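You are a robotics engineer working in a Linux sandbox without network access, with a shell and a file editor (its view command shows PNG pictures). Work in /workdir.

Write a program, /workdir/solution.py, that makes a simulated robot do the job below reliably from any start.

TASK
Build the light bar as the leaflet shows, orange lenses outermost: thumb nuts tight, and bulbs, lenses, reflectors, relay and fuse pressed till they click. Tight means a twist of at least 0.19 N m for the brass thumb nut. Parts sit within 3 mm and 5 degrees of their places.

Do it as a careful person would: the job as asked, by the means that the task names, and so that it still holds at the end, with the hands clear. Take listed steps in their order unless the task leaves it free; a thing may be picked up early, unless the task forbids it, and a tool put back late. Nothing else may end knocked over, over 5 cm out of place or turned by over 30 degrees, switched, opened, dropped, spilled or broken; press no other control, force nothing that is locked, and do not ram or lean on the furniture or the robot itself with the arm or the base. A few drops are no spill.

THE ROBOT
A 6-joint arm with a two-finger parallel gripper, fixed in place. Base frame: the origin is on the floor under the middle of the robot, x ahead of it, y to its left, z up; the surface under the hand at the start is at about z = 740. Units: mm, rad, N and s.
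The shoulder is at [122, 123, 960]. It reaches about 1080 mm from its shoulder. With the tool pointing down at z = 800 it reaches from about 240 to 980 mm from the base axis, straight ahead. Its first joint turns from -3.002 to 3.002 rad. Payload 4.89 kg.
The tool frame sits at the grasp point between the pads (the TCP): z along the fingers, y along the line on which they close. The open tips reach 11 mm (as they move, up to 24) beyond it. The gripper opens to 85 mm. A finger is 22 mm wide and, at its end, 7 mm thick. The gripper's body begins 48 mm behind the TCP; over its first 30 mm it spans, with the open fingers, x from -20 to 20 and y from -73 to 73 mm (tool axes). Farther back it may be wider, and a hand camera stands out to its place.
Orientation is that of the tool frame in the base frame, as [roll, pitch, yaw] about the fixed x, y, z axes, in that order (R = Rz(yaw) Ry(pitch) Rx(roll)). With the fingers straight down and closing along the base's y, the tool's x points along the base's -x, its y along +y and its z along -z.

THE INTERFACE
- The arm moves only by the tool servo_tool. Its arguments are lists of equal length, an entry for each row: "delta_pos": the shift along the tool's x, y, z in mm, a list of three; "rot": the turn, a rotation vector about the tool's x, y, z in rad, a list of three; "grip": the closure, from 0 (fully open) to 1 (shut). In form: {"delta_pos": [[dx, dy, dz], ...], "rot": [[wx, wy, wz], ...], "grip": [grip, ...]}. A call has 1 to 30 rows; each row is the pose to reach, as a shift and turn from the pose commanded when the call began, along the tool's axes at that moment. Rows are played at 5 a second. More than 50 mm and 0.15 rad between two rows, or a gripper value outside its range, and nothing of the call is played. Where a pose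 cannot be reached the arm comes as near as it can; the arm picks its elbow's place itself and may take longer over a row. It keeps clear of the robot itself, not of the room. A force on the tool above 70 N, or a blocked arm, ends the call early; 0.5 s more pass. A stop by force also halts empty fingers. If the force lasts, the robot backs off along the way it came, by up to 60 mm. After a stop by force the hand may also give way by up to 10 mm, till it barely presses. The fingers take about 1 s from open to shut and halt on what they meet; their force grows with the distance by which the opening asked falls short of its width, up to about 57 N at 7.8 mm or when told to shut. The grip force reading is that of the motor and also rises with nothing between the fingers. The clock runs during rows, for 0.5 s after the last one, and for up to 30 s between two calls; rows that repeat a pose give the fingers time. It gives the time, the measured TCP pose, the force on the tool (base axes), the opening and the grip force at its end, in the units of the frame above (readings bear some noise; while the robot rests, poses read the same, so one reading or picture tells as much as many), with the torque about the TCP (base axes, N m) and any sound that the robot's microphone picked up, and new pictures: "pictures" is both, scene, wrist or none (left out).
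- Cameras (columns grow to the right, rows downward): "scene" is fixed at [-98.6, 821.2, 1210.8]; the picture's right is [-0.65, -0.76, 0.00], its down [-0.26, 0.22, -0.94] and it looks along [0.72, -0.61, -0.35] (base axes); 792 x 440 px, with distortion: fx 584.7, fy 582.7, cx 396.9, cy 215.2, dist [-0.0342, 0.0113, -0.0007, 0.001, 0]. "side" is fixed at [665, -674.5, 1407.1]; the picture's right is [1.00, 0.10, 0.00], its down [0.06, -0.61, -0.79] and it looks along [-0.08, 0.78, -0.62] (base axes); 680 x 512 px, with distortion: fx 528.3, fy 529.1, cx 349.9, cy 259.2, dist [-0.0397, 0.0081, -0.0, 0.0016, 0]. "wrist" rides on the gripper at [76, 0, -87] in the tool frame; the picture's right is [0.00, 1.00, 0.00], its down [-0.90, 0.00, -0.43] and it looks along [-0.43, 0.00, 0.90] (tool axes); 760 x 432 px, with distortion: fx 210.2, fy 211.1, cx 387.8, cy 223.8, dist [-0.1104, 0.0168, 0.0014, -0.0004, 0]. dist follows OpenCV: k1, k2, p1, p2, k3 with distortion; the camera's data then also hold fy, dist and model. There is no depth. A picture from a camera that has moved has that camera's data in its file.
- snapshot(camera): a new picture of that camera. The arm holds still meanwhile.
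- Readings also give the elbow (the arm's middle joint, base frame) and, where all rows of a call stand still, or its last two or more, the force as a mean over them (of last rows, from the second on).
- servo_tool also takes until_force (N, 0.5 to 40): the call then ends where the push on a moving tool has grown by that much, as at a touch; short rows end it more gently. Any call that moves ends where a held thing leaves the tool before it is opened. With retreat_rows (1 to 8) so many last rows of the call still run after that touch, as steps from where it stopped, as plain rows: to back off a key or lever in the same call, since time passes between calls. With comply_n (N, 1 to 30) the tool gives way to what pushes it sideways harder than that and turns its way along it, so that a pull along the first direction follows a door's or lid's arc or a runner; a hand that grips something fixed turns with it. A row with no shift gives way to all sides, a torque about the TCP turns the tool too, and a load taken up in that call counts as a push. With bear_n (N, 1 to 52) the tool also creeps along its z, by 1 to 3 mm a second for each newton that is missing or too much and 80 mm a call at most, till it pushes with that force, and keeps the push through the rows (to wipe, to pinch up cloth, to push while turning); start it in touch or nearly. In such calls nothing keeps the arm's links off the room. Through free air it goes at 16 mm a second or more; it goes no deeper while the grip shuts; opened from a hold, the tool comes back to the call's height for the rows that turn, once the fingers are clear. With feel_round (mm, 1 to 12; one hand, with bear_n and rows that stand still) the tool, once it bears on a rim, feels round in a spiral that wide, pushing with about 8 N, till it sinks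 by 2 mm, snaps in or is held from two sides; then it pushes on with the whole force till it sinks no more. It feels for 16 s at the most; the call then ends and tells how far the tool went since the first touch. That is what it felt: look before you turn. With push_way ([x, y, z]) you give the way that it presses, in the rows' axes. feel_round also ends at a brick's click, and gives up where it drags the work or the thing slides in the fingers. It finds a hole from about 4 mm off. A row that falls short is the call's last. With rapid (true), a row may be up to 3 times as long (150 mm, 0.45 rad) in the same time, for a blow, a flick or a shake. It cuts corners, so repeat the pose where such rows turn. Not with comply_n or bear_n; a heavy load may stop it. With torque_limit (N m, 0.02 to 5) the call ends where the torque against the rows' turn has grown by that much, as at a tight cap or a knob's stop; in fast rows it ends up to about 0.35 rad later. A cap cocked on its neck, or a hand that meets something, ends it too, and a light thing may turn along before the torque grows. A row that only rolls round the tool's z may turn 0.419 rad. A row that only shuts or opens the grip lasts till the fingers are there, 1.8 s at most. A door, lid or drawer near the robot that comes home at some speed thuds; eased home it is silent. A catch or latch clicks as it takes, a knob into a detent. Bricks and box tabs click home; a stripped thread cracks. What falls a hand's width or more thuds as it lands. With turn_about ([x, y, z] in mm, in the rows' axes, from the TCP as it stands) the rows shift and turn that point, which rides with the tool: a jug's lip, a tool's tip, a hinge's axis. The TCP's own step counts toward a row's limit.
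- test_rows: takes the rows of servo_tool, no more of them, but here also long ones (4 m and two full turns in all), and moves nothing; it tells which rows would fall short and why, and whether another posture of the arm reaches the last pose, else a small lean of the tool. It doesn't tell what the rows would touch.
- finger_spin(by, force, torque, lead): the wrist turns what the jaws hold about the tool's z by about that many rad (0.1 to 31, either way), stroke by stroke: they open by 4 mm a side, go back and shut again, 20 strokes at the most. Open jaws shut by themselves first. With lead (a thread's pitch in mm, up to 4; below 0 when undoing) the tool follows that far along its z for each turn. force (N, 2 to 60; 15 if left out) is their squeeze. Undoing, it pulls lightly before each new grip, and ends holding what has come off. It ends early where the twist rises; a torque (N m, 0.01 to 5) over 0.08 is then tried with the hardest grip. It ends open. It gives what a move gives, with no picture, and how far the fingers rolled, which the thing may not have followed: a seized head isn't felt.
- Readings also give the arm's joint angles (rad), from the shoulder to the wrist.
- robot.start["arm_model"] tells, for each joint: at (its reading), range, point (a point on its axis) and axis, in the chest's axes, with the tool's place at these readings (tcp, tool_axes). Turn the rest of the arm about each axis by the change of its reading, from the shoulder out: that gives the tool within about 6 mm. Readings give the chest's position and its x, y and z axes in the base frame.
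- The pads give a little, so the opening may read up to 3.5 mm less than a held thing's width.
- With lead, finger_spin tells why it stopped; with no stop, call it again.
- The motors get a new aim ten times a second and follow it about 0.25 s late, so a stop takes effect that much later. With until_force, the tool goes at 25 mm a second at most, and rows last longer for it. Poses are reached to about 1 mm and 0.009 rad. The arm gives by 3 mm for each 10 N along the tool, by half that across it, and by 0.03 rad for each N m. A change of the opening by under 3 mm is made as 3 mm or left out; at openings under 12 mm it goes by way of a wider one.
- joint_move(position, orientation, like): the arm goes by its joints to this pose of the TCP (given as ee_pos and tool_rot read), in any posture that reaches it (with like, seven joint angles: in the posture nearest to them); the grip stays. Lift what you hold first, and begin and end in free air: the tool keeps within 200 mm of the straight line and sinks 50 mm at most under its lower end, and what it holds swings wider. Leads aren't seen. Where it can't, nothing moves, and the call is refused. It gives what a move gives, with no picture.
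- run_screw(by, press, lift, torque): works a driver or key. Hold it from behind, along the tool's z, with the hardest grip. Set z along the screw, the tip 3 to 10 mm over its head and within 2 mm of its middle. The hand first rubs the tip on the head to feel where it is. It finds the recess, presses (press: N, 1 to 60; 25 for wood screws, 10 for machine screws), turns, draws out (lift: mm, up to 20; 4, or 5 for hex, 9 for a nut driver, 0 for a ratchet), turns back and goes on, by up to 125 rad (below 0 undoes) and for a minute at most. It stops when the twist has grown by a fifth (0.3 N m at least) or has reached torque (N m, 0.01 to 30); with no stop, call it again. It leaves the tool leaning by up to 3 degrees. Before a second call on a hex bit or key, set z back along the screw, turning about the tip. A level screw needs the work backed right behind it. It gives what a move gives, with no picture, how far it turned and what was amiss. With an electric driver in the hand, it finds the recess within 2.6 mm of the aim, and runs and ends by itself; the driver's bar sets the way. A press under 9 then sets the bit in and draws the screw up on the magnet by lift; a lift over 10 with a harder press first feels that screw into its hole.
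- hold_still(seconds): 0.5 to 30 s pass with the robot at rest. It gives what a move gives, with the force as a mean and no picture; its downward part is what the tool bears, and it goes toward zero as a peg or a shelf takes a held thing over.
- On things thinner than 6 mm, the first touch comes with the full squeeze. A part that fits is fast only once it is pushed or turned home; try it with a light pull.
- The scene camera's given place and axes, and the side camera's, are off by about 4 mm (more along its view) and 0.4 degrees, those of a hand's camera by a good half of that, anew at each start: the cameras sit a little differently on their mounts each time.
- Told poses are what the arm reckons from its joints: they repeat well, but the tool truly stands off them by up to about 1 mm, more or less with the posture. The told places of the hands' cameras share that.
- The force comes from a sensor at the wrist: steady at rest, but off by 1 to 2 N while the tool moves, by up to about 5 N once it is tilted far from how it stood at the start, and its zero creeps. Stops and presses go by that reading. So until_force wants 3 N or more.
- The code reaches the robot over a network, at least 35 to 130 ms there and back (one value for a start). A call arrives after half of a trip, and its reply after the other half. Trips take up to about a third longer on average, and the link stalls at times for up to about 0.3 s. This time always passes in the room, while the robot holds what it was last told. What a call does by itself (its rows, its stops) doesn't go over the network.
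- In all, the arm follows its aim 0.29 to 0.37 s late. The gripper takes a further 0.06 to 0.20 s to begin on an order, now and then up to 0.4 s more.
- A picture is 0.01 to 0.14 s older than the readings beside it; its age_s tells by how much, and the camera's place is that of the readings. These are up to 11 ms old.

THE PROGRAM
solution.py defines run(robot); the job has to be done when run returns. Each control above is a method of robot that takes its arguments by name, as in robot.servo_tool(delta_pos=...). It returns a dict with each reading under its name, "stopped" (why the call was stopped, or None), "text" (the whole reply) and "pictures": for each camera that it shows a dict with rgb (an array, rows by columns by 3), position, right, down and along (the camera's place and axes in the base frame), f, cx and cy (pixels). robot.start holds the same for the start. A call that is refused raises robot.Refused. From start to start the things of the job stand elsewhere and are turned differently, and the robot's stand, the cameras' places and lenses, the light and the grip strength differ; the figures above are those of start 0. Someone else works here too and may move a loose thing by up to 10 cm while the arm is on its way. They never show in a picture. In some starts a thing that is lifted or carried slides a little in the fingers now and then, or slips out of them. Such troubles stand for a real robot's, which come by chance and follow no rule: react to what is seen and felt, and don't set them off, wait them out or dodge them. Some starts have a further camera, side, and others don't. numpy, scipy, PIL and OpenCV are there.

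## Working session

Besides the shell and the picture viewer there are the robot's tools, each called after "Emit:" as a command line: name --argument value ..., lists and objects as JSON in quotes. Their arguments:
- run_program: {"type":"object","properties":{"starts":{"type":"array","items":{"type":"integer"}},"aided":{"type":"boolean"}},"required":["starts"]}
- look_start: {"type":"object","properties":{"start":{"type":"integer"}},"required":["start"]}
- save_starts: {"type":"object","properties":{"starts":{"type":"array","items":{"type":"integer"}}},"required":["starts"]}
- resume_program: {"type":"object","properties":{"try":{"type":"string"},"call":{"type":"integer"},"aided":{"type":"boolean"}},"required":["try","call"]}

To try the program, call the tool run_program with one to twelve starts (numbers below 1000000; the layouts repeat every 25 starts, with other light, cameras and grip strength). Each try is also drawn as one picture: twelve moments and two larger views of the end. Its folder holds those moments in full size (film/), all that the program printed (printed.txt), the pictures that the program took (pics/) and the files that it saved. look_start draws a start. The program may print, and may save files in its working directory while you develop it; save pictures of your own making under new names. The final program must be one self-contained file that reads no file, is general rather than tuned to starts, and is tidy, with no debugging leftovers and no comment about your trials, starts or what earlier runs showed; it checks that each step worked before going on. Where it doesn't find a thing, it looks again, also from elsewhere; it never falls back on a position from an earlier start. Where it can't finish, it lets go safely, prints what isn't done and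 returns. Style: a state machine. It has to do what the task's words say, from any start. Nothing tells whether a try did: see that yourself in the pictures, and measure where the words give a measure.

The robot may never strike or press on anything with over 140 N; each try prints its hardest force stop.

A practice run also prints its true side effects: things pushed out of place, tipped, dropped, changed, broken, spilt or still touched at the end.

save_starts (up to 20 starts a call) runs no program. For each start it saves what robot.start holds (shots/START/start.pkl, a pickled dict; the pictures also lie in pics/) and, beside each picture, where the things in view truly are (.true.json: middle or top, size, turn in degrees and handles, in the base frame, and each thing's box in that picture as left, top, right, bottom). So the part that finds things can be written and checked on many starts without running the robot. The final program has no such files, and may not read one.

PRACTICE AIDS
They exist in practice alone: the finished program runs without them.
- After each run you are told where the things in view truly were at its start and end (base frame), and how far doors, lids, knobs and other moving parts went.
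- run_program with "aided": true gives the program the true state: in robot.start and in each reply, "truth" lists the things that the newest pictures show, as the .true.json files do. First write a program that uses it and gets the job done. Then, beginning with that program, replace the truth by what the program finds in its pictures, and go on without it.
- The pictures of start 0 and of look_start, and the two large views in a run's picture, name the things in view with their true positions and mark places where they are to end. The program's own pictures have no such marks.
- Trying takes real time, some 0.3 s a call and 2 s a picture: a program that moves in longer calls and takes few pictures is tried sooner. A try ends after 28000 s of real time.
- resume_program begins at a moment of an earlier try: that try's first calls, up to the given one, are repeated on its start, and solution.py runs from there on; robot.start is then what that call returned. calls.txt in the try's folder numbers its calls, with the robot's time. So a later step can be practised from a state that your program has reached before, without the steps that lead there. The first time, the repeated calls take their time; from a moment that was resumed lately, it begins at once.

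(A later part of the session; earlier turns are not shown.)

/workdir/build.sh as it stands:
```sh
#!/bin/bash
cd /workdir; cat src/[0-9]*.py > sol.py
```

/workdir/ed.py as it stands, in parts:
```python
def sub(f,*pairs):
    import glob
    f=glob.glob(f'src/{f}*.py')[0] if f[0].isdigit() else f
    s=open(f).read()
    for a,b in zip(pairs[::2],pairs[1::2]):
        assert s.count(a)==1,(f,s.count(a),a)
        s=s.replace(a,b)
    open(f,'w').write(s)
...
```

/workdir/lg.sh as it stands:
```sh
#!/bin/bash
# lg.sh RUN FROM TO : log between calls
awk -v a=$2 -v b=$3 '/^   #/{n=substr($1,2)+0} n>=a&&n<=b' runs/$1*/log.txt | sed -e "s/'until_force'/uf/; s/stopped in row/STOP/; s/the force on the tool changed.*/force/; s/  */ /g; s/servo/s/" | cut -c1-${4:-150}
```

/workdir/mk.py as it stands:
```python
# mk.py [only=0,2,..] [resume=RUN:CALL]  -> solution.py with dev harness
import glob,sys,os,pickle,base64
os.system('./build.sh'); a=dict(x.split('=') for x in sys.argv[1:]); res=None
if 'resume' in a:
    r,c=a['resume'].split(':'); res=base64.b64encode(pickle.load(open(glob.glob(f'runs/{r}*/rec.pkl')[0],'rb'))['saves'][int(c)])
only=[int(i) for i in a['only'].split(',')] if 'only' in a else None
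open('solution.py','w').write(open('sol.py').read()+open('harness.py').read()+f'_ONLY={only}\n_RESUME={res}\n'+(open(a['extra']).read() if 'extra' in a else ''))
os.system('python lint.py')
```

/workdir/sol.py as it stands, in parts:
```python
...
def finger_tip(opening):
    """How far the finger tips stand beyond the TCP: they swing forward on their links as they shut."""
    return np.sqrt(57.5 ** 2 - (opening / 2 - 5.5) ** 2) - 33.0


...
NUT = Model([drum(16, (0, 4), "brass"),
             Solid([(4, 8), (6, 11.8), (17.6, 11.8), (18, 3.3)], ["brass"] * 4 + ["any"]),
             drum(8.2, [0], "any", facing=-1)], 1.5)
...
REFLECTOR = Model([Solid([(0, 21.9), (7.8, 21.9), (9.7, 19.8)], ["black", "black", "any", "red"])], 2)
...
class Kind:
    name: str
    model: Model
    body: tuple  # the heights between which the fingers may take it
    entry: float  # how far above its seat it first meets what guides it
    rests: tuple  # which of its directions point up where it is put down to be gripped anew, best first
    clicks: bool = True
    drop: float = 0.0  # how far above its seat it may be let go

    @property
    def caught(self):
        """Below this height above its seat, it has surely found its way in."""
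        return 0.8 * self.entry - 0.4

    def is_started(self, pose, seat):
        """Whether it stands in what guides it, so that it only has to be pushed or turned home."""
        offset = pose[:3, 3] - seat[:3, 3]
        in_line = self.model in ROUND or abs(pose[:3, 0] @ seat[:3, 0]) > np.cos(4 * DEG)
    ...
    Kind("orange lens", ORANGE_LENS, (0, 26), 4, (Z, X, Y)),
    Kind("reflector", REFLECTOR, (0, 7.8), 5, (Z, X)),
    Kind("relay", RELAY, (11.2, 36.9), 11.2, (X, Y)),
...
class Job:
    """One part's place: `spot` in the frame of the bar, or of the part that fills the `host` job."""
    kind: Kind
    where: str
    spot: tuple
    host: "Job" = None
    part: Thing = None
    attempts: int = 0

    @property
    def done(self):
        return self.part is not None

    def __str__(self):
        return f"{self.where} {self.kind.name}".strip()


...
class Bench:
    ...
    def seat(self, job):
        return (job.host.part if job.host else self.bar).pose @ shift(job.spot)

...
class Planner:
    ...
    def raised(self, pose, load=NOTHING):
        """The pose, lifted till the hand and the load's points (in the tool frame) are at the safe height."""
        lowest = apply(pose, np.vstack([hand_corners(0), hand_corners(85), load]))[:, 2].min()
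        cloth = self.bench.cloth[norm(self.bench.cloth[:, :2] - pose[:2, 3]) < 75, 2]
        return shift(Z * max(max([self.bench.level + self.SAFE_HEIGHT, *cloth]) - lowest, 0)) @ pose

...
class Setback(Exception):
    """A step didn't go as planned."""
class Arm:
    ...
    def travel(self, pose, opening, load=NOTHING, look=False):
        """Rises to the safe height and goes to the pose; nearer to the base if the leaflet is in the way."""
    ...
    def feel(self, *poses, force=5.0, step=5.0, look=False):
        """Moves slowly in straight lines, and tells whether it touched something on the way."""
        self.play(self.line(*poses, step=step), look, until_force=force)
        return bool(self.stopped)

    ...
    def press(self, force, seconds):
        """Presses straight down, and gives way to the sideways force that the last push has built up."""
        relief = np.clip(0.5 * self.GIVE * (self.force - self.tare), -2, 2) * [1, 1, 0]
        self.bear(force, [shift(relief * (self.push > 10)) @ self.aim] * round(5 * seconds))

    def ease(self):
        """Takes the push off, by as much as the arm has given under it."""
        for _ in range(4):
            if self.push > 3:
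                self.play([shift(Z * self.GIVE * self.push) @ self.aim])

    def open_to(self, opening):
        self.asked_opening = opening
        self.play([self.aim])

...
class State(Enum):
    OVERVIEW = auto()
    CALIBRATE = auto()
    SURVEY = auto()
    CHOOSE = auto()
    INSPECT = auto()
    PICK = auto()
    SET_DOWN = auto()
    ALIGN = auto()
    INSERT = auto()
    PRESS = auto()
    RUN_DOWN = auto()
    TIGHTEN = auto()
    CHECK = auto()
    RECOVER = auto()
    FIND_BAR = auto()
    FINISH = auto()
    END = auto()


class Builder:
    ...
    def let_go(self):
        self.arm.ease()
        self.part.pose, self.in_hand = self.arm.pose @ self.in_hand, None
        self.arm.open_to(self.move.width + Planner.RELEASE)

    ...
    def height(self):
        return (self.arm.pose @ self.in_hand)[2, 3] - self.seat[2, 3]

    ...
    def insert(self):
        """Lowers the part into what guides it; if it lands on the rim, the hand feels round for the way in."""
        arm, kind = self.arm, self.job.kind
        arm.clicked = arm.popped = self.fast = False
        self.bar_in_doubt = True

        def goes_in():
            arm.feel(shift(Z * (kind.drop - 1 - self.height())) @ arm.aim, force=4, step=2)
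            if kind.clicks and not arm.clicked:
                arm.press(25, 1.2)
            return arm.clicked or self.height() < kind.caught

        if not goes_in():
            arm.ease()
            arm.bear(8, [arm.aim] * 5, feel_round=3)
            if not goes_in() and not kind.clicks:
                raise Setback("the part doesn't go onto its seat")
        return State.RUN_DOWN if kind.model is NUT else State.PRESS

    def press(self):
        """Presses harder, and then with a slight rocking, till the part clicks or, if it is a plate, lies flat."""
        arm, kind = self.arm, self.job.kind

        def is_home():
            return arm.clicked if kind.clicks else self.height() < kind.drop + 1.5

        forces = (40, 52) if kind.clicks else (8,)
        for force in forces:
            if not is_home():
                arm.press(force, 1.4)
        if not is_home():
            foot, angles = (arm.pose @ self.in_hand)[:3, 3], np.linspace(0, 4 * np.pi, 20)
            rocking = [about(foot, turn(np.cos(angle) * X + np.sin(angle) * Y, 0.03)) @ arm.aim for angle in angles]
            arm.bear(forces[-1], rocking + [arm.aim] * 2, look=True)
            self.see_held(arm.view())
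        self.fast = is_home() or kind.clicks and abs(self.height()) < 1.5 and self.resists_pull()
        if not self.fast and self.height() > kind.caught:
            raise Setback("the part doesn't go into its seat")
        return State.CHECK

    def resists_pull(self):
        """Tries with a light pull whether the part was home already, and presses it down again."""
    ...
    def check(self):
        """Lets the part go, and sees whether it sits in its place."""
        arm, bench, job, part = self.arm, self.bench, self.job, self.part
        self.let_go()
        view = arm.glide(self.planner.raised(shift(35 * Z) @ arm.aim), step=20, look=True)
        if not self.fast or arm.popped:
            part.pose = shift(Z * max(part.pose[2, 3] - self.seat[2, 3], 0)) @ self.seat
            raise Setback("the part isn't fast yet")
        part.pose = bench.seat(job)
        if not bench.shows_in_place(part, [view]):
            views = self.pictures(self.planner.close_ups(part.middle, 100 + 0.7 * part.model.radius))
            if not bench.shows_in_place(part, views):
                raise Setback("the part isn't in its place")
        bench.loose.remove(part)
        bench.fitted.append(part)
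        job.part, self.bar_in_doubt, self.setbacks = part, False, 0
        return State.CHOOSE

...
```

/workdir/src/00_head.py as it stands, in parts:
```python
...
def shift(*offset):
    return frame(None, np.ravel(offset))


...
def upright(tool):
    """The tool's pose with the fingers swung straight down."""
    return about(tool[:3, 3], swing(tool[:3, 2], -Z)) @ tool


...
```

```bash
cd /workdir && for r in runs/0*; do if [ -f $r/log.txt ]; then echo $r; python sm.py $(basename $r) 2>/dev/null | grep "reflector" | cut -c1-140; fi; done
```

```text
runs/008_start0
runs/013_start1
runs/014_start1
runs/015_start1
FINISH L orange lens @387 r1942 !! left orange lens, left reflector, relay
runs/016_start2
runs/017_start2
runs/018_start2
L reflector @191 r612 [610,542,754] z1.0 L0.99 F3.4 (-4,0) +16 h0.8 h0.8 snap 
R reflector @208 r681 [609,-158,754] z1.0 L1.42 F3.3 (0,0) +16 h0.9 h1.1 snap 
runs/019_start3
L reflector @492 r2027 [659,492,754] z1.0 L1.02 F3.4 (3,0) +16 h1.0/0.8/8° h0.8 snap pop 
R reflector @512 r2118 [659,-208,754] z1.0 L1.30 F3.4 (2,0) +16 h1.0 h1.0 snap 
runs/019_start9
runs/020_start9
runs/021_start9
L reflector @464 r2018 [759,492,753] z1.0 L0.97 F3.5 (0,0) +16 h0.8 h0.8 snap 
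R reflector @480 r2072 [629,-242,752] z1.0 L1.06 F3.5 (16,0) +16 h1.0/1.6/0° !! the part has slid too far in the finger h1.0 
R reflector @494 r2110 [628,-241,752] z1.0 L1.11 F3.5 (15,0) +16 h0.9 h0.9 snap 
runs/022_start29
L reflector @491 r2153 [769,500,753] z1.0 L0.98 F3.5 (0,0) +16 h0.9 h0.9 snap 
R reflector @508 r2229 [682,-245,752] z1.0 L1.13 F3.5 (13,0) +16 h0.8 h0.9 snap 
runs/022_start37
L reflector @518 r2253 [661,497,754] z1.0 L1.05 F3.4 (0,0) +16 h1.0 h0.9 snap pop snap 
R reflector @536 r2340 [659,-208,754] z1.0 L1.38 F3.4 (0,0) +16 h1.1 h1.1 h0.8/1.1/1° 
runs/022_start46
L reflector @504 r2164 [617,547,753] z1.0 L1.05 F3.4 (0,0) +16 h0.8 h0.8 snap 
R reflector @520 r2223 [482,1,754] z1.0 L1.27 F3.3 (2,0) +16 h1.0 h1.0 snap 
runs/022_start47
L reflector @512 r2358 [609,-158,754] z1.0 L1.36 F3.4 (0,0) +16 h0.8 h0.9 h0.8/2.4/0° !! the part isn't fast yet 
FIND_BAR L reflector @537 r2560 
L reflector @540 r2566 [684,137,760] z1.0 L1.08 F3.4 (1,0) +16 h0.6 !! the part isn't fast yet 
FIND_BAR L reflector @562 r2731 
L reflector @565 r2738 [684,137,760] z1.0 L1.24 F3.4 (1,0) +16 h0.7/3.2/0° !! the part isn't fast yet 
FIND_BAR L reflector @587 r2920 
L reflector @590 r2928 [682,136,760] z1.0 L1.13 F3.4 (0,0) +16 h0.7 !! the part isn't fast yet 
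FIND_BAR L reflector @610 r3092 
L reflector @613 r3098 [681,136,761] z1.0 L1.08 F3.4 (1,0) +16 snap pop snap 
R reflector @626 r3163 [609,542,753] z1.0 L1.08 F3.4 (0,0) +16 h0.6 h0.5 snap 
```

```bash
cd /workdir && ./lg.sh 022_start37 546 562 200 | grep -v "^ seat"; cat ed.py; cat harness.py; grep -n "def finger_tip" -A6 src/*.py
```

```text
 #546 t1308 s1 [584.5, 99.8, 785.7] F[-1.1, 1.2, 0.7] Mz0.02 w44.0 g49.3 
INSERT right reflector @546 real2369
 height 7.9
 #547 t1310 s5 {uf: 4} [584.6, 99.9, 779.4] F[-1.0, 1.3, 1.2] Mz0.02 w44.0 g49.7 STOP 5: force
 #548 t1312 s6 {'bear_n': 25} [585.1, 100.0, 779.1] F[-4.9, 0.8, 25.9] Mz0.03 w44.0 g50.1 
 height 1.3
PRESS right reflector @548 real2386
 #549 t1315 s7 {'bear_n': 40} [585.7, 100.0, 776.3] F[-4.9, 0.9, 40.3] Mz-0.03 w43.7 g49.6 
 #550 t1317 s7 {'bear_n': 52} [585.7, 100.1, 776.3] F[-5.5, -2.1, 51.8] Mz-0.09 w43.7 g49.0 
 #551 t1322 s22P {'bear_n': 52} [585.9, 100.0, 776.3] F[-5.6, 0.3, 51.1] Mz-0.11 w43.7 g49.3 
 held 0.85 d[-0.74 -0.01 -0.76] r[ 0.03 -0.62 -0. ] at[586.72 99.48 758.44]
 height -0.8
 #552 t1323 s1 [585.3, 99.8, 776.4] F[3.8, 1.6, 7.5] Mz0.01 w43.7 g48.8 
 #553 t1324 s1 [585.3, 99.9, 776.5] F[3.5, 0.2, 2.7] Mz0.0 w43.7 g49.0 
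 #554 t1325 s2 [585.2, 100.0, 776.7] F[6.2, 2.8, -2.5] Mz0.0 w43.7 g48.5 
 #555 t1328 s10 {'bear_n': 45} [585.8, 99.8, 776.3] F[-5.1, -0.8, 44.5] Mz-0.11 w43.7 g49.0 
CHECK right reflector @555 real2489
 #556 t1329 s1 [585.3, 99.9, 776.4] F[5.2, 2.3, 4.8] Mz0.0 w43.7 g49.1 
 #557 t1330 s1 [585.3, 99.9, 776.4] F[3.7, 0.4, 2.5] Mz-0.01 w43.7 g49.3 
 #558 t1332 s1 [585.2, 100.0, 776.4] F[-1.2, 1.4, 0.7] Mz0.0 w53.3 g0.1 
 #559 t1334 s4P [583.2, 100.3, 835.0] F[-1.1, 1.7, 0.5] Mz0.01 w53.3 g0.0 
 like reflector 1.15 d[ 0.78 -0.13 0.13] r[0.21 0.69 0.07]
INSPECT relay @559 real2507
 #560 t1337 s14P [558.5, 581.2, 839.8] F[-0.9, 0.8, 0.7] Mz-0.07 w85.2 g0.0 
 #561 t1339 s4P [553.7, 485.4, 838.9] F[-0.8, 1.5, 0.6] Mz-0.09 w85.2 g0.0 
 #562 t1341 s4P [649.5, 488.0, 838.8] F[-1.0, 1.4, 0.8] Mz-0.11 w85.2 g0.1 
 part [537.93 470.58 762.86] z[ 0.02 1. -0. ] 1.11 move 3.5 final=True skew 0 lean -45,45 w27.4 open43 tip[ 2.21 0. 22.01]
PICK relay @562 real2513
def sub(f,*pairs):
    import glob
    f=glob.glob(f'src/{f}*.py')[0] if f[0].isdigit() else f
    s=open(f).read()
    for a,b in zip(pairs[::2],pairs[1::2]):
        assert s.count(a)==1,(f,s.count(a),a)
        s=s.replace(a,b)
    open(f,'w').write(s)
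def between(f,a,b,new):
    import glob
    f=glob.glob(f'src/{f}*.py')[0] if f[0].isdigit() else f
    s=open(f).read(); assert s.count(a)==1,(f,a); i=s.index(a); j=s.index(b,i+1) if b else len(s)
    open(f,'w').write(s[:i]+new+s[j:])


# ======== dev harness
import pickle, io, base64, time, traceback
np.set_printoptions(precision=2, suppress=True, linewidth=200)
_MODELS=[BAR,*BOARDS,LEAFLET,*KINDS,*KINDS.values()]
class _P(pickle.Pickler):
    def persistent_id(s,o):
        if isinstance(o,(Model,Kind)): return ('m',[o is m for m in _MODELS].index(True))
        if isinstance(o,type) and o in (Thing,Job,Bench,Mount,Move): return ('c',o.__name__)
class _U(pickle.Unpickler):
    def persistent_load(s,p): return _MODELS[p[1]] if p[0]=='m' else globals()[p[1]]
def _dumps(o):
    f=io.BytesIO(); _P(f).dump(o); return f.getvalue()
_LOG=[]
def _log(*a): _LOG.append(' '.join(str(x) for x in a))
def _name(m): return KINDS[m].name if m in KINDS else 'bar' if m is BAR else 'leaflet' if m is LEAFLET else 'board'
class _Spy:
    def __init__(s,robot): s.r=robot; s.start=robot.start; s.Refused=robot.Refused; s.calls=[]; s.npic=0
    def __getattr__(s,name):
        def f(**kw):
            r=getattr(s.r,name)(**kw); q=dict(r); q['pictures']={k:{a:b for a,b in p.items() if a!='rgb'} for k,p in r['pictures'].items()}
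            s.calls.append((name,kw,q))
            o={k:v for k,v in kw.items() if k not in('delta_pos','rot','grip','pictures','push_way')}
            extra=[l for l in r['text'].split('\n') if l.split(':')[0] not in ('time','ee_pos','tool_rot','wrist_force','moment','grip_width','grasp_force','joint angles','elbow','chest position','chest axes','mean force',"joints allow a turn about the tool's z of",'truth') and not l.startswith('stopped')]
            _log(f"   #{len(s.calls)} t{r['time']:.0f} {name[:5]}{len(kw.get('grip',[]))}{'P' if r['pictures'] else ''} {o or ''} {r['ee_pos']} F{r['wrist_force']} Mz{r['moment'][2]} w{r['grip_width']} g{r['grasp_force']}",(r['stopped'] or '')[:60],'|'.join(extra)[:120])
            return r
        return f
_lk=likeness
def likeness(thing,views,*a,**k):
    p=thing.pose; m=thing.middle; r=_lk(thing,views,*a,**k)
    if len(views)<3 and not _Q or len(a)>1 and len(views)==3 and thing.model in KINDS: _log(f'   like {_name(thing.model)} {r:.2f} d{thing.middle-m} r{rotvec(thing.pose@inverse(p))/DEG}')
    return r
_HELD=[]; _SPY=[]; _Q=[]; _fh=find_in_hand
def find_in_hand(model,in_hand,skew,view):
    _HELD.append((len(_SPY[0].calls),KINDS[model].name,in_hand,skew)); _Q.append(1); t=_fh(model,in_hand,skew,view); _Q.pop(); n=inverse(view.tool)@t.pose
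    _log(f'   held {t.likeness:.2f} d{apply(n,model.middle)-apply(in_hand,model.middle)} r{rotvec(n@inverse(in_hand))/DEG} at{t.middle}'); return t
def run(robot,save=True):
    spy=_Spy(robot); _SPY.append(spy); t0=time.time(); state=State.OVERVIEW; saves={}
    if _RESUME:
        bench,jobs,mount,start,surveys=_U(io.BytesIO(base64.b64decode(_RESUME))).load(); spy.start={**start,**robot.start,'arm_model':start['arm_model']}
    b=Builder(spy)
    if _RESUME:
        b.bench=b.planner.bench=bench; b.jobs=jobs; b.arm.mount=mount; b.surveys=surveys; state=State.CHOOSE
        for j,n in zip(jobs,leaflet_jobs()): j.spot=n.spot if not _ONLY else j.spot
    elif _ONLY: b.jobs=[b.jobs[i] for i in _ONLY]
    def wrap_(st):
        f=getattr(b,st.name.lower(),None)
        def g():
            if st is State.CHOOSE: saves[len(spy.calls)]=_dumps((b.bench,b.jobs,b.arm.mount,{k:spy.start[k] for k in('arm_model','chest position')},b.surveys))
            else: _log(st.name,b.job or '',f'@{len(spy.calls)} real{time.time()-t0:.0f}')
            r=f()
            if st is State.SURVEY: _log('   ',[(_name(t.model)[:6],round(float(t.likeness),1)) for t in b.bench.loose],'cloth',len(b.bench.cloth))
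            if st is State.CALIBRATE: _log('   bar',b.bench.bar.pose[:3,3],'mount',b.arm.mount.pose[:3,3])
            if r is State.PICK:
                m=b.move; L=lambda p:int(angle_between(p[:3,2],-Z)/DEG*(1 if p[2,0]>-.02 else -1))
                _log(f'   part {b.part.middle} z{b.part.pose[:3,2]} {b.part.likeness:.2f} move {m.cost:.1f} final={m.final} skew {m.skew/DEG:.0f} lean {L(m.pose@m.grip)},{L(m.target@m.grip)} w{m.width:.1f} open{m.opening:.0f} tip{apply(m.grip,Z*finger_tip(m.width))}')
            if st is State.INSERT: _log('   seat',b.seat[:3,3])
            return r
        setattr(b,st.name.lower(),g)
    for st in State: wrap_(st)
    h=b.height
    def height(): v=h(); _log(f'   height {v:.1f}'); return v
    b.height=height
    global print
    import builtins
    def print(*a): _log('!!',*a); builtins.print(len(spy.calls),*a)
    try: b.run(state)
    except BaseException: _log(traceback.format_exc()); builtins.print(traceback.format_exc()[-600:])
    builtins.print(f'done {sum(j.done for j in b.jobs)}/{len(b.jobs)} calls {len(spy.calls)} real {time.time()-t0:.0f}')
    if save:
        open('log.txt','w').write('\n'.join(_LOG)+'\n'); pickle.dump(dict(start={k:v for k,v in spy.start.items() if k!='pictures'},calls=spy.calls,saves=saves,held=_HELD,resume=_RESUME,only=_ONLY),open('rec.pkl','wb'))
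    return b
src/20_view.py:18:def finger_tip(opening):
src/20_view.py-19-    """How far the finger tips stand beyond the TCP: they swing forward on their links as they shut."""
src/20_view.py-20-    return np.sqrt(57.5 ** 2 - (opening / 2 - 5.5) ** 2) - 33.0
src/20_view.py-21-
src/20_view.py-22-
src/20_view.py-23-class Mount:
src/20_view.py-24-    """The hand camera's pose in the tool frame and the colour that it gives to white, till they are calibrated."""
```

```bash
cd /workdir && ./lg.sh 022_start29 328 350 200 | grep -v "^ seat"; echo ------; ./lg.sh 022_start47 370 425 200 | grep -v "^ seat"
```

```text
 #328 t764 s1 [821.6, 359.7, 797.5] F[7.2, 1.2, 1.6] Mz0.32 w13.6 g60.7 
 #329 t765 s1 [820.7, 359.7, 796.7] F[4.4, 1.3, -0.6] Mz0.39 w23.1 g0.0 
 #330 t766 s3P [820.7, 360.9, 835.2] F[3.8, 1.3, -1.7] Mz0.32 w23.1 g0.1 
 like bulb 1.50 d[0.79 0.23 0.01] r[ 0.01 -0.03 0.01]
INSPECT left inner bulb @330 real1518
 #331 t772 s26P [630.4, 726.0, 836.5] F[1.7, 0.6, -0.2] Mz0.04 w85.0 g0.0 
 #332 t774 s3P [631.5, 637.3, 838.2] F[1.7, 1.2, 0.2] Mz0.01 w85.0 g0.0 
 #333 t775 s4P [720.4, 645.5, 838.4] F[1.4, 0.8, -0.4] Mz0.01 w85.0 g0.1 
 part [613.78 616.6 746.88] z[ 0.77 -0.64 0. ] 1.63 move 4.3 final=False skew 0 lean -14,14 w27.6 open44 tip[ 1.68 -0.45 13.8 ]
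PICK left inner bulb @333 real1533
 #334 t785 s4P [609.2, 611.2, 838.5] F[1.6, 1.0, 0.0] Mz0.0 w43.8 g0.1 
 like bulb 1.10 d[ 0.02 -0.06 -0. ] r[ 0. 0. -0.]
 #335 t788 s14 {uf: 5.0} [609.4, 611.5, 771.9] F[1.1, 0.3, 0.4] Mz0.02 w43.8 g0.1 
 #336 t790 s1 [610.0, 611.4, 774.3] F[1.1, -0.4, 5.3] Mz-0.01 w18.5 g60.6 
 #337 t792 s1 [610.0, 611.4, 774.3] F[0.7, 0.7, 0.2] Mz-0.02 w43.8 g0.1 
!! left inner bulb: the fingers missed the part
RECOVER left inner bulb @337 real1542
INSPECT left inner bulb @337 real1542
 #338 t793 s4 [609.4, 611.0, 836.7] F[1.6, 0.9, 0.1] Mz0.0 w43.8 g0.0 
 #339 t795 s6P [680.8, 704.5, 837.7] F[0.4, 0.5, 0.5] Mz-0.04 w85.0 g0.0 
 #340 t797 s4P [639.8, 626.0, 837.7] F[1.4, 0.6, 0.0] Mz-0.02 w85.0 g0.2 
 #341 t798 s3P [721.4, 590.5, 838.1] F[0.7, 0.5, 0.3] Mz-0.03 w85.0 g0.0 
 part [612.25 618.57 746.93] z[ 0.72 -0.69 0. ] 1.59 move 3.8 final=False skew 0 lean -30,14 w27.6 open37 tip[-0.25 0.07 13.8 ]
PICK left inner bulb @341 real1555
 #342 t807 s5P [604.1, 610.2, 838.0] F[2.7, 1.0, 0.3] Mz0.08 w36.4 g0.1 
 like bulb 1.37 d[ 0.06 0.06 -0. ] r[0. 0. 0.]
 #343 t811 s16 {uf: 5.0} [603.7, 610.1, 767.2] F[1.9, 1.0, 0.2] Mz0.05 w36.4 g0.0 
 #344 t813 s1 [603.7, 610.1, 767.3] F[2.0, 1.1, 0.5] Mz0.06 w28.0 g60.9 
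SET_DOWN left inner bulb @344 real1564
 #345 t814 s4 {uf: 40} [604.0, 610.0, 783.9] F[2.4, 0.9, -0.2] Mz0.07 w28.0 g60.6 
 #346 t821 s30 [665.3, 129.6, 779.6] F[1.0, 0.9, -0.2] Mz0.02 w28.0 g60.8 
 #347 t823 s5P [674.5, 59.1, 778.2] F[1.0, 1.0, -0.5] Mz0.02 w28.0 g60.9 
 held 1.45 d[0.12 0.28 0.09] r[0.01 0. 0. ] at[672.74 64.63 755.22]
 #348 t824 s1 {uf: 5.0} [674.0, 59.4, 772.9] F[1.3, 0.6, -0.3] Mz0.04 w28.0 g60.6 
 #349 t826 s5 {uf: 3} [674.3, 59.2, 770.3] F[1.0, 1.3, -0.1] Mz0.04 w28.0 g60.4 STOP 5: force
 #350 t827 s1 [674.3, 59.2, 770.3] F[1.0, 1.3, -0.1] Mz0.04 w36.8 g0.0 
------
 #370 t943 s1 [623.4, 141.9, 798.1] F[2.3, 1.6, -5.8] Mz-0.22 w13.6 g48.7 
 #371 t944 s1 [623.4, 141.8, 798.1] F[-1.5, 3.2, -3.2] Mz-0.17 w23.2 g0.0 
 #372 t946 s3P [622.7, 142.6, 835.8] F[-1.3, 3.4, -3.1] Mz-0.15 w23.2 g0.0 
 like bulb 1.21 d[-0.67 0.8 0.01] r[0.01 0.08 0.02]
INSPECT right outer bulb @372 real1780
 #373 t951 s22P [465.8, 712.1, 835.8] F[-1.0, 0.2, -1.6] Mz-0.01 w85.2 g0.1 
 #374 t952 s3P [480.9, 624.1, 838.4] F[-1.0, 0.7, -1.5] Mz-0.03 w85.2 g0.1 
 #375 t954 s3P [568.0, 644.4, 838.3] F[-1.2, 0.6, -1.5] Mz-0.03 w85.2 g0.0 
 part [465.29 600.6 746.66] z[ 0.67 -0.75 0. ] 1.59 move 5.0 final=False skew 0 lean -7,22 w27.6 open44 tip[ 3.31 1.88 13.8 ]
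PICK right outer bulb @375 real1797
 #376 t965 s4P [460.0, 596.6, 837.9] F[0.9, -0.5, -0.9] Mz0.06 w43.2 g0.0 
 like bulb 0.87 d[0.23 0.18 0. ] r[ 0. 0. -0.]
 #377 t969 s15 {uf: 5.0} [460.4, 596.6, 772.2] F[0.0, -0.1, -1.5] Mz0.05 w43.2 g0.1 
 #378 t971 s1 [460.0, 596.7, 774.5] F[-1.3, -1.5, 3.9] Mz0.09 w18.0 g48.5 
 #379 t972 s1 [460.0, 596.7, 774.5] F[0.4, -0.4, -2.0] Mz0.06 w43.6 g0.0 
!! right outer bulb: the fingers missed the part
RECOVER right outer bulb @379 real1807
INSPECT right outer bulb @379 real1807
 #380 t974 s4 [460.6, 596.4, 835.3] F[-0.1, -0.7, -1.5] Mz0.03 w43.6 g0.1 
 #381 t976 s4P [519.9, 696.9, 838.1] F[-0.5, -0.7, -0.2] Mz0.07 w85.2 g0.1 
 #382 t977 s4P [489.8, 613.5, 838.1] F[-0.8, 0.1, -1.2] Mz0.04 w85.2 g0.0 
 #383 t979 s3P [576.1, 589.7, 838.0] F[0.0, 0.3, -1.1] Mz0.06 w85.2 g0.1 
 part [463.04 602.89 746.78] z[ 0.64 -0.77 -0. ] 1.62 move 4.1 final=False skew 0 lean -14,14 w27.6 open44 tip[ 1.35 -0.36 13.8 ]
PICK right outer bulb @383 real1820
 #384 t989 s4P [457.8, 598.6, 837.9] F[0.1, -0.1, -1.9] Mz0.04 w44.0 g0.1 
 like bulb 1.27 d[ 0.12 -0.15 0. ] r[ 0. 0. -0.]
 #385 t993 s14 {uf: 5.0} [458.3, 598.8, 771.1] F[-0.1, 0.2, -1.2] Mz0.05 w44.0 g0.1 
 #386 t994 s1 [458.2, 598.8, 771.1] F[0.0, 0.0, -1.1] Mz0.05 w28.1 g49.3 
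SET_DOWN right outer bulb @386 real1829
 #387 t996 s4 {uf: 40} [458.4, 599.0, 787.7] F[-1.1, 0.1, -0.7] Mz-0.01 w28.1 g48.2 
 #388 t1000 s18P [529.3, 350.3, 779.1] F[0.4, 1.2, -2.3] Mz0.04 w28.1 g48.4 
 held 1.14 d[-0.03 0.22 -0.02] r[ 0.01 -0. 0. ] at[525.08 355.56 754.93]
 #389 t1001 s2 {uf: 5.0} [529.1, 349.5, 774.1] F[0.0, 0.6, -2.2] Mz0.01 w28.1 g49.4 
 #390 t1003 s5 {uf: 3} [529.0, 349.5, 771.2] F[0.2, 0.7, -1.3] Mz0.01 w28.1 g49.7 STOP 5: force
 #391 t1004 s1 [529.0, 349.5, 771.2] F[0.2, 0.4, -1.5] Mz0.01 w36.9 g0.1 
 #392 t1006 s3 [528.4, 349.3, 796.0] F[-0.5, 0.8, -3.1] Mz-0.02 w36.9 g0.2 
INSPECT right outer bulb @392 real1841
 #393 t1007 s3 [529.0, 349.9, 838.2] F[-0.1, 0.1, -2.1] Mz-0.02 w36.9 g0.0 
 #394 t1012 s19P [507.4, 464.5, 838.9] F[-0.4, -0.1, -1.2] Mz0.0 w85.2 g0.1 
 #395 t1013 s3P [535.9, 380.5, 838.5] F[-1.5, 0.8, -1.5] Mz-0.06 w85.2 g0.2 
 #396 t1014 s3P [618.1, 415.2, 838.4] F[-0.7, 0.5, -1.7] Mz-0.04 w85.2 g0.1 
 part [524.73 354.8 746.87] z[-0.76 -0.65 0. ] 1.68 move 6.8 final=True skew 0 lean -37,52 w13.8 open30 tip[ 0.7 0. 20.33]
PICK right outer bulb @396 real1849
 #397 t1018 s5P [508.1, 341.0, 838.5] F[-0.7, 0.7, -2.1] Mz0.0 w30.0 g0.0 
 like bulb 1.55 d[-0.13 -0.08 -0. ] r[-0. 0. -0.]
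 #398 t1022 s15 {uf: 5.0} [508.2, 340.9, 767.1] F[-0.7, 0.1, -1.9] Mz0.01 w30.0 g0.0 
 #399 t1023 s1 [508.2, 340.8, 767.0] F[-0.8, -0.5, -1.4] Mz0.05 w13.6 g48.6 
ALIGN right outer bulb @399 real1855
 #400 t1024 s2 {uf: 40} [508.4, 340.9, 775.7] F[-1.4, 0.8, -2.2] Mz-0.07 w13.6 g48.6 
 #401 t1029 s19P [628.5, 425.1, 817.1] F[-0.3, 3.3, -3.7] Mz0.1 w13.6 g48.8 
 held 1.84 d[ 0.31 -0.08 0.22] r[-0.01 -0.03 -0.01] at[617.88 442.75 795.77]
 like bar 1.55 d[-0.6 -0.71 -0. ] r[-0. 0. -0.02]
 like lamp back 0.58 d[0.5 0.21 0. ] r[ 0. -0. -0.2]
 #402 t1030 s2P {uf: 5.0} [628.0, 424.3, 811.4] F[-1.1, 3.3, -3.0] Mz0.04 w13.6 g48.9 
 held 1.79 d[ 0.01 -0.05 0.01] r[-0. -0.03 -0.01] at[617.35 441.93 790.06]
 like bar 1.52 d[ 0.01 0.05 -0. ] r[-0. -0. -0.02]
 like lamp back 0.58 d[-0.02 -0.24 0. ] r[ 0. -0. 0.02]
 #403 t1031 s1 [628.5, 424.1, 809.3] F[-0.9, 3.3, -2.8] Mz0.07 w13.6 g49.1 
INSERT right outer bulb @403 real1865
 height 13.0
 #404 t1034 s8 {uf: 4} [628.0, 424.1, 798.6] F[-0.2, 2.9, -2.1] Mz0.1 w13.6 g48.6 STOP 8: force
 #405 t1036 s6 {'bear_n': 25} [628.4, 424.2, 797.5] F[-7.5, 2.4, 24.3] Mz0.23 w13.6 g48.6 heard: snap
PRESS right outer bulb @405 real1881
CHECK right outer bulb @405 real1881
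 #406 t1036 s1 [628.3, 424.4, 797.7] F[-1.4, 2.9, 1.0] Mz0.04 w13.6 g48.4 
 #407 t1038 s1 [628.3, 424.5, 797.8] F[-2.6, 4.1, -1.0] Mz0.06 w13.6 g48.8 
 #408 t1039 s1 [629.1, 423.9, 797.6] F[-0.8, 2.9, -3.1] Mz0.04 w23.2 g0.1 
 #409 t1040 s3P [628.5, 424.6, 835.7] F[-0.7, 2.8, -3.2] Mz0.03 w23.2 g0.1 
 like bulb 0.71 d[-0.19 -1.47 -0.03] r[ 0.08 0.02 -0.01]
INSPECT right inner bulb @409 real1895
 #410 t1045 s19P [748.8, 769.4, 835.5] F[-0.7, 0.6, -2.0] Mz-0.01 w85.2 g0.0 
 #411 t1046 s3P [763.2, 705.9, 837.8] F[-1.1, 0.4, -1.0] Mz-0.01 w85.2 g0.0 
 #412 t1048 s3P [825.6, 691.6, 837.6] F[-0.5, 0.5, -1.7] Mz-0.01 w85.2 g0.1 
 part [786.44 730.45 746.83] z[ 0.98 0.22 -0. ] 1.03 move 8.6 final=False skew 22 lean -37,-37 w13.8 open35 tip[ 2.25 -0. 34.46]
PICK right inner bulb @412 real1914
 #413 t1062 s3P [792.6, 731.6, 837.2] F[-0.4, 0.0, -2.0] Mz0.06 w35.2 g0.1 
 like bulb 1.09 d[0.07 0.17 0. ] r[ 0. -0. 0.]
 #414 t1066 s14 {uf: 5.0} [793.4, 731.9, 772.1] F[0.2, 0.5, -1.3] Mz0.08 w35.2 g0.0 STOP 14: force
!! right inner bulb: the fingers met something on their way down
RECOVER right inner bulb @414 real1925
INSPECT right inner bulb @414 real1925
 #415 t1068 s4 [793.2, 731.8, 838.0] F[-0.5, 0.6, -2.0] Mz0.0 w35.2 g0.0 
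 #416 t1070 s5P [751.7, 695.5, 839.5] F[0.4, -0.1, -1.1] Mz0.08 w85.2 g0.0 
 #417 t1071 s3P [793.9, 711.0, 838.2] F[-0.5, -0.6, -1.1] Mz0.13 w85.2 g0.1 
 #418 t1073 s3P [818.6, 631.3, 838.2] F[0.7, 0.2, -2.3] Mz0.06 w85.2 g0.1 
 part [786.2 730.45 746.83] z[0.98 0.2 0. ] 1.00 move 4.9 final=False skew -16 lean 52,-7 w27.6 open53 tip[-3.57 -5.58 13.8 ]
PICK right inner bulb @418 real1945
 #419 t1090 s19P [785.1, 717.5, 835.3] F[-0.9, 3.2, -2.4] Mz-0.13 w52.0 g0.0 
 like bulb 0.95 d[ 0.27 0.57 -0. ] r[ 0. 0. -0.]
 #420 t1094 s16 {uf: 5.0} [785.5, 717.9, 764.9] F[-1.2, 3.1, -3.2] Mz-0.14 w52.0 g0.1 
 #421 t1096 s1 [785.5, 717.9, 764.9] F[-1.1, 2.7, -3.2] Mz-0.13 w29.6 g48.3 
SET_DOWN right inner bulb @421 real1957
 #422 t1097 s4 {uf: 40} [785.5, 717.9, 782.6] F[-0.8, 2.9, -3.3] Mz-0.14 w29.6 g48.5 
 #423 t1104 s30P [526.9, 347.2, 774.7] F[0.1, -0.6, -1.5] Mz0.0 w29.6 g48.8 
 held 1.20 d[ 0. -1.15 -0.07] r[15.61 2.32 -4.95] at[524.94 356.11 754.33]
 #424 t1106 s3 {uf: 5.0} [530.6, 347.0, 769.6] F[-0.1, -0.3, -1.7] Mz-0.02 w29.6 g49.0 
 #425 t1107 s5 {uf: 3} [531.2, 347.5, 769.3] F[0.0, 0.0, -0.6] Mz-0.01 w29.6 g48.7 STOP 4: force
```

```bash
cd /workdir && cat > /tmp/e1.py <<'EOF'
from ed import *
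sub('80',
"""    PRESS = auto()
""","""    PRESS = auto()
    PUSH = auto()
""",
"""        return State.RUN_DOWN if kind.model is NUT else State.PRESS
""","""        if kind.model is NUT:
            return State.RUN_DOWN
        return State.PUSH if kind.slides and not self.job.pushes else State.PRESS
""",
"""        self.fast = is_home() or kind.clicks and abs(self.height()) < 1.5 and self.resists_pull()
        if not self.fast and self.height() > kind.caught:
            raise Setback("the part doesn't go into its seat")
        return State.CHECK
""","""        self.fast = is_home() or self.job.pushes > 1 and abs(self.height()) < 1.5 and self.resists_pull()
        if not self.fast and self.height() > kind.caught:
            raise Setback("the part doesn't go into its seat")
        return State.PUSH if kind.clicks else State.CHECK

    def push(self):
        \"\"\"Lets the part go and, unless it is home, pushes on its top with shut fingers, which can't slide down it.\"\"\"
        arm, job = self.arm, self.job
        self.let_go()
        self.fast = arm.clicked or self.fast and not arm.popped
        if not self.fast:
            job.pushes += 1
            tool = upright(arm.aim)
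            tool[:3, 3] = self.seat[:3, 3] + Z * (job.kind.model.corners[:, 2].max() + finger_tip(0))
            arm.travel(self.planner.raised(tool), 0)
            arm.open_to(0)
            if arm.feel(shift(6 * Z) @ tool) or arm.feel(shift(-3 * Z) @ tool, step=2):
                for force in (30, 52, 52):
                    if not arm.clicked:
                        arm.press(force, 1.6)
                arm.ease()
            self.fast = arm.clicked
        return State.CHECK
""",
"""        arm, bench, job, part = self.arm, self.bench, self.job, self.part
        self.let_go()
""","""        arm, bench, job, part = self.arm, self.bench, self.job, self.part
        if self.in_hand is not None:
            self.let_go()
""")
sub('55',
"""    drop: float = 0.0  # how far above its seat it may be let go
""","""    drop: float = 0.0  # how far above its seat it may be let go
    slides: bool = False  # whether it gives the fingers too little hold to be pressed home in their grip
""",
"""    Kind("reflector", REFLECTOR, (0, 7.8), 5, (Z, X)),""","""    Kind("reflector", REFLECTOR, (0, 7.8), 5, (Z, X), slides=True),""",
"""    attempts: int = 0
""","""    attempts: int = 0
    pushes: int = 0
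""")
EOF
PYTHONPATH=. python /tmp/e1.py && python mk.py resume=022_start47:512 | tail -3
```

```text
unknown attrs set()
unused [] [] long lines 22
```

Emit:
resume_program --try "022_start47" --call 512 --aided true

```text
start 47: the program ran to its end; ended at 1561 s after 96 calls; force stops 0; side effects: none; picture: runs/023_start47/film.png
truly, at the start (base frame, mm): white light bar middle [648.0, 277.0, 760.0], turned 91.0 degrees; black gasket middle [775.0, 615.0, 759.0], turned -90.0 degrees; grey lamp back middle [690.0, 615.0, 756.0], turned -90.0 degrees; black gasket middle [775.0, -85.0, 759.0], turned -90.0 degrees; grey lamp back middle [690.0, -85.0, 756.0], turned -90.0 degrees; brass thumb nut middle [690.0, 724.0, 750.0], turned 0.0 degrees; led bulb middle [787.0, 731.0, 747.0], turned 101.0 degrees; brass thumb nut middle [543.0, 627.0, 758.0], turned -90.0 degrees; led bulb middle [465.0, 601.0, 747.0], turned -137.0 degrees; orange lens middle [609.0, 688.0, 763.0], turned -90.0 degrees; red lens middle [593.0, 605.0, 763.0], turned -96.0 degrees; round reflector middle [609.0, 542.0, 754.0], turned -90.0 degrees; blue relay middle [480.0, 520.0, 763.0], turned -143.0 degrees; brass thumb nut middle [553.0, -72.0, 758.0], turned 68.0 degrees; led bulb middle [495.0, -132.0, 756.0], turned -160.0 degrees; brass thumb nut middle [496.0, -17.0, 758.0], turned 115.0 degrees
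truly, at the end (base frame, mm): white light bar middle [647.0, 277.0, 760.0], turned 91.0 degrees; black gasket middle [618.0, 416.0, 756.0], turned -89.0 degrees; grey lamp back middle [619.0, 416.0, 765.0], turned -89.0 degrees; black gasket middle [624.0, 136.0, 756.0], turned -89.0 degrees; grey lamp back middle [624.0, 136.0, 765.0], turned -89.0 degrees; brass thumb nut middle [619.0, 354.0, 777.0], turned -91.0 degrees; led bulb middle [619.0, 390.0, 776.0], turned -97.0 degrees; brass thumb nut middle [617.0, 478.0, 777.0], turned -86.0 degrees; led bulb middle [618.0, 442.0, 776.0], turned -44.0 degrees; orange lens middle [618.0, 442.0, 782.0], turned -89.0 degrees; red lens middle [619.0, 390.0, 782.0], turned -89.0 degrees; round reflector middle [680.0, 417.0, 759.0], turned -108.0 degrees; blue relay middle [617.0, 276.0, 775.0], turned -89.0 degrees; brass thumb nut middle [623.0, 198.0, 777.0], turned 81.0 degrees; led bulb middle [623.0, 162.0, 776.0], turned -105.0 degrees; brass thumb nut middle [625.0, 74.0, 777.0], turned 173.0 degrees
77 fuse: stopped in row 12: the held thing left the tool
96 The light bar is built.
done 20/20 calls 96 real 688
```

```bash
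cd /workdir && python sm.py 023_start47; ./lg.sh 023_start47 10 50 170 | grep -v "^ seat\|^ like bar\|^ held"
```

```text
L reflector @0 r0 [609,-158,754] z1.0 L1.35 F3.4 (0,0) +16 h0.9 h0.9 snap 
R reflector @26 r195 [609,542,754] z1.0 L1.07 F3.4 (0,0) +16 h0.7 h0.6 snap 
relay @52 r374 [480,520,762] z-0.0 L1.07 F3.7 (52,-37) +16 h0.8 h1.1 snap 
fuse @69 r495 [503,-164,753] z0.0 L1.44 A2.9 (7,7) +16 !! the held thing left the tool 
fuse @78 r544 [588,-102,753] z-0.0 L1.32 F4.9 (-45,44) +16 h1.3 h1.3 snap 
FINISH @95 r686 !!!! The light bar is built.
 #10 t1354 s1 [685.4, 137.6, 785.2] F[0.9, -1.0, -0.3] Mz0.03 w43.2 g46.5 
INSERT left reflector @10 real63
 height 7.9
 #11 t1356 s5 {uf: 4} [685.6, 137.6, 778.8] F[0.5, -1.0, -0.2] Mz0.05 w43.2 g46.5 STOP 5: force
 #12 t1358 s6 {'bear_n': 25} [686.1, 137.5, 778.5] F[-7.6, -1.4, 26.0] Mz0.05 w43.2 g46.8 
 height 1.2
PUSH left reflector @12 real90
 #13 t1359 s1 [686.1, 137.5, 778.6] F[-1.8, -0.9, 6.4] Mz0.05 w43.2 g46.6 
 #14 t1360 s1 [686.1, 137.5, 778.7] F[0.2, -0.9, -0.3] Mz0.05 w43.2 g46.5 
 #15 t1361 s1 [686.1, 137.5, 778.7] F[-0.2, -1.0, -1.2] Mz0.05 w53.2 g0.1 
 #16 t1362 s3 [685.4, 137.8, 835.2] F[0.5, -0.5, -2.0] Mz0.0 w53.2 g0.1 
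 #17 t1364 s1 [685.2, 136.9, 835.8] F[0.2, 0.1, -1.1] Mz0.01 w0.0 g37.5 
 #18 t1365 s1 [685.2, 136.9, 835.9] F[0.2, 0.1, -1.1] Mz0.02 w0.0 g37.4 
 #19 t1368 s9 {uf: 5.0} [685.1, 137.1, 793.9] F[-0.4, -1.2, -0.5] Mz0.05 w0.0 g37.4 
 #20 t1369 s5 {uf: 5.0} [685.0, 137.0, 789.1] F[0.2, -1.1, 0.1] Mz0.03 w0.0 g39.1 STOP 5: force
 #21 t1372 s8 {'bear_n': 30} [685.0, 137.2, 788.5] F[-7.6, -1.0, 29.1] Mz0.03 w0.0 g38.8 
 #22 t1374 s8 {'bear_n': 52} [684.9, 136.9, 787.4] F[-10.2, -0.8, 50.6] Mz0.03 w0.0 g38.9 heard: snap
 #23 t1375 s1 [685.0, 136.9, 787.8] F[-1.3, -2.4, 13.1] Mz0.04 w0.0 g38.5 
 #24 t1376 s1 [684.6, 136.9, 788.3] F[1.3, -2.3, 2.0] Mz0.04 w0.0 g39.0 
 #25 t1377 s1 [683.7, 137.6, 788.3] F[0.3, -0.8, -0.6] Mz0.03 w0.0 g37.5 
CHECK left reflector @25 real189
 #26 t1378 s4P [684.0, 137.5, 835.7] F[0.8, -0.5, -1.4] Mz0.01 w0.0 g37.7 
 like reflector 1.25 d[ 0.13 -0.12 0.07] r[0.02 0.3 0.02]
INSPECT right reflector @26 real195
 #27 t1382 s14P [631.0, 653.0, 836.4] F[-0.4, -0.1, -1.1] Mz0.01 w85.2 g0.0 
 #28 t1384 s4P [625.6, 559.0, 838.1] F[-0.5, 0.4, -1.2] Mz0.0 w85.2 g0.2 
 #29 t1385 s4P [719.0, 561.8, 837.9] F[-0.9, 0.5, -1.4] Mz0.0 w85.2 g0.0 
 part [608.63 542.05 753.52] z[ 0. -0. 1.] 1.07 move 3.4 final=True skew 0 lean 0,0 w43.8 open60 tip[0. 0. 1.]
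PICK right reflector @29 real212
 #30 t1395 s5P [609.1, 542.1, 836.3] F[0.1, -0.2, -1.9] Mz0.01 w60.0 g0.0 
 like reflector 0.96 d[-0.14 -0.02 -0. ] r[-0. 0. 0.]
 #31 t1398 s14 {uf: 5.0} [609.0, 542.2, 772.0] F[0.6, -0.5, -0.9] Mz0.04 w60.0 g0.0 
 #32 t1401 s1 [609.0, 542.2, 772.0] F[0.3, -0.4, -0.6] Mz0.03 w43.2 g47.5 
ALIGN right reflector @32 real227
 #33 t1404 s10 {uf: 40} [609.1, 542.3, 817.3] F[0.4, -1.5, -1.5] Mz0.0 w43.2 g46.9 
 #34 t1406 s10P [680.0, 417.4, 829.2] F[0.4, -0.3, -1.1] Mz0.02 w43.2 g47.2 
 #35 t1409 s9P {uf: 5.0} [680.3, 417.0, 787.4] F[0.8, -0.1, -1.2] Mz0.04 w43.2 g47.5 
 #36 t1410 s1 [680.5, 416.9, 785.5] F[0.3, -0.4, -1.4] Mz0.03 w43.2 g47.7 
INSERT right reflector @36 real245
 height 8.3
 #37 t1412 s5 {uf: 4} [680.5, 417.3, 781.3] F[0.8, -0.7, -1.2] Mz0.0 w43.2 g46.9 STOP 5: force
 #38 t1414 s6 {'bear_n': 25} [680.4, 417.4, 778.0] F[-5.2, -1.6, 24.3] Mz0.03 w43.2 g47.8 
 height 0.8
PUSH right reflector @38 real269
 #39 t1414 s1 [680.4, 417.3, 778.1] F[-0.3, 0.5, 6.6] Mz0.03 w43.2 g46.8 
 #40 t1415 s1 [680.4, 417.3, 778.2] F[-0.2, -0.8, 0.7] Mz0.03 w43.2 g48.0 
 #41 t1417 s1 [680.4, 417.0, 777.2] F[0.4, -0.6, -1.6] Mz0.03 w53.2 g0.0 
 #42 t1418 s3 [680.0, 417.0, 835.2] F[0.1, -0.5, -1.5] Mz0.01 w53.2 g0.1 
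 #43 t1420 s1 [680.0, 417.1, 835.3] F[-0.2, -0.6, -1.9] Mz0.0 w0.0 g35.9 
 #44 t1421 s1 [680.0, 417.1, 835.3] F[-0.1, -0.7, -1.8] Mz0.01 w0.0 g36.0 
 #45 t1423 s9 {uf: 5.0} [679.2, 416.5, 794.3] F[0.2, -0.7, -0.5] Mz0.03 w0.0 g35.8 
 #46 t1425 s5 {uf: 5.0} [679.2, 416.7, 789.0] F[0.0, -0.4, -0.2] Mz0.04 w0.0 g38.6 STOP 5: force
 #47 t1427 s8 {'bear_n': 30} [679.3, 416.9, 788.5] F[-8.0, -4.3, 29.4] Mz0.06 w0.0 g39.0 
 #48 t1430 s8 {'bear_n': 52} [679.0, 416.9, 787.5] F[-10.9, -6.2, 53.0] Mz0.05 w0.0 g39.2 heard: snap
 #49 t1431 s1 [679.0, 416.9, 787.8] F[-1.2, -1.6, 15.6] Mz0.05 w0.0 g38.9 
 #50 t1432 s1 [678.9, 416.9, 788.0] F[2.4, 0.3, 3.4] Mz0.04 w0.0 g39.2 
```

```bash
cd /workdir && for f in src/*.py; do awk -v f=$f 'length>120{print f":"NR": "$0}' $f; done
```

```text
src/20_view.py:56:         hue, saturation, value = cv2.split(cv2.cvtColor(self.rgb / np.float32(255 * self.mount.white), cv2.COLOR_RGB2HSV))
src/35_models.py:46: RED_LENS, ORANGE_LENS = (Model([Solid([(0, 2.7), (26, 2.7), (27.7, 1.7), (28.6, 0.3)], paint, (19.2, 21.3), soft=(1, 3)),
src/40_fit.py:125:     """Tries random steps from each pose, turning it about a point of its own; returns the best ones and their scores."""
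src/45_sweep.py:74:     rim = np.flatnonzero((model.points[:, 2] == thickness(model)) & (model.solids[0].within(model.points, 0) < 0.5))[::5]
src/45_sweep.py:99:                                0.5 * blur * np.array([1, 1, 0.7, 0.016, 0.016, 0.02]), lambda tries: scores(tries, blurred))
src/50_find.py:123:             groups = [point + 3 * np.vstack([X, Y, -X, -Y]) for point in thing.model.skin[thing.model.paints == BITS["brass"]]]
src/50_find.py:160:                 votes = np.mean([other.lookup(line, layer) & (bits | BITS["any"]) > 0 for other, layer in near.items()], 0)
src/50_find.py:165:                 thing = identify(point, ray, [search for search in SEARCHES.values() if search.bit & bits], near, known + found)
src/50_find.py:207:                     for slide, depth in ((0, 0), (4, 0), (-4, 0), (0, 5), (5, 6), (-5, 6), (0, -5)) for tilt in (0, -4, 4)]
src/55_job.py:31:             body = self.model.corners[heights < 0.1 if axis == 2 else (heights >= self.body[0]) & (heights <= self.body[1])]
src/60_scene.py:13:         return [thing for thing in [self.bar, *self.boards, *self.fitted, *self.loose] if thing and thing is not without]
src/60_scene.py:56:         outline = cv2.convexHull(np.float32([apply(board.pose, board.model.corners)[:, :2] for board in self.boards]).reshape(-1, 2))
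src/60_scene.py:105:                 elif norm(thing.middle - centre) < 1 or sum(visible(thing.middle[None], view, others) for view in near) > 1:
src/60_scene.py:107:         for thing in discover(views, self.things(), lambda point: norm(point - centre) < radius + 80 and self.may_hold_part(point)):
src/65_plan.py:6:     ledges = [(11, half, tip), (11, half + 8, tip), (14, half + 31, tip - 46), (20, max(half + 31, 66), -60), (36, 36, -75)]
src/65_plan.py:29:          (x < 21) & (y < max(opening / 2 + 33, 68)), (np.hypot(x, y) < 46) | (np.abs(points[:, 0] - 70) < 40) & (y < 26)],
src/65_plan.py:91:         heights = [pose[2, 3] + (relief(apply(pose, points)) + margins - apply(pose, points)[:, 2]).max() for pose in poses]
src/65_plan.py:110:         eyes = [point + height * (Z - back * way + side * np.cross(Z, way)) for back, side in ((0.1, 0.6), (0.75, 0), (0.1, -0.6))]
src/65_plan.py:131:         return lean ** 2 + 3 * max(lean - 0.85, 0) + 0.02 * posture[5] ** 2 + 0.15 / posture[2] + 0.2 / np.sin(posture[4]) - 0.2
src/65_plan.py:216:         grid = np.mgrid[tuple(slice(low, high, 15) for low, high in zip(corners.min(0), corners.max(0)))].reshape(2, -1).T
src/65_plan.py:238:                 targets = [pose for pose in targets if taken.query(apply(pose, part.model.cloud[::4])[:, :2])[0].min() > 4]
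src/80_build.py:282:             if unsure or slide > 2 and not self.planner.admits(self.over_seat(kind.drop + 2), self.move.width, self.part):
```

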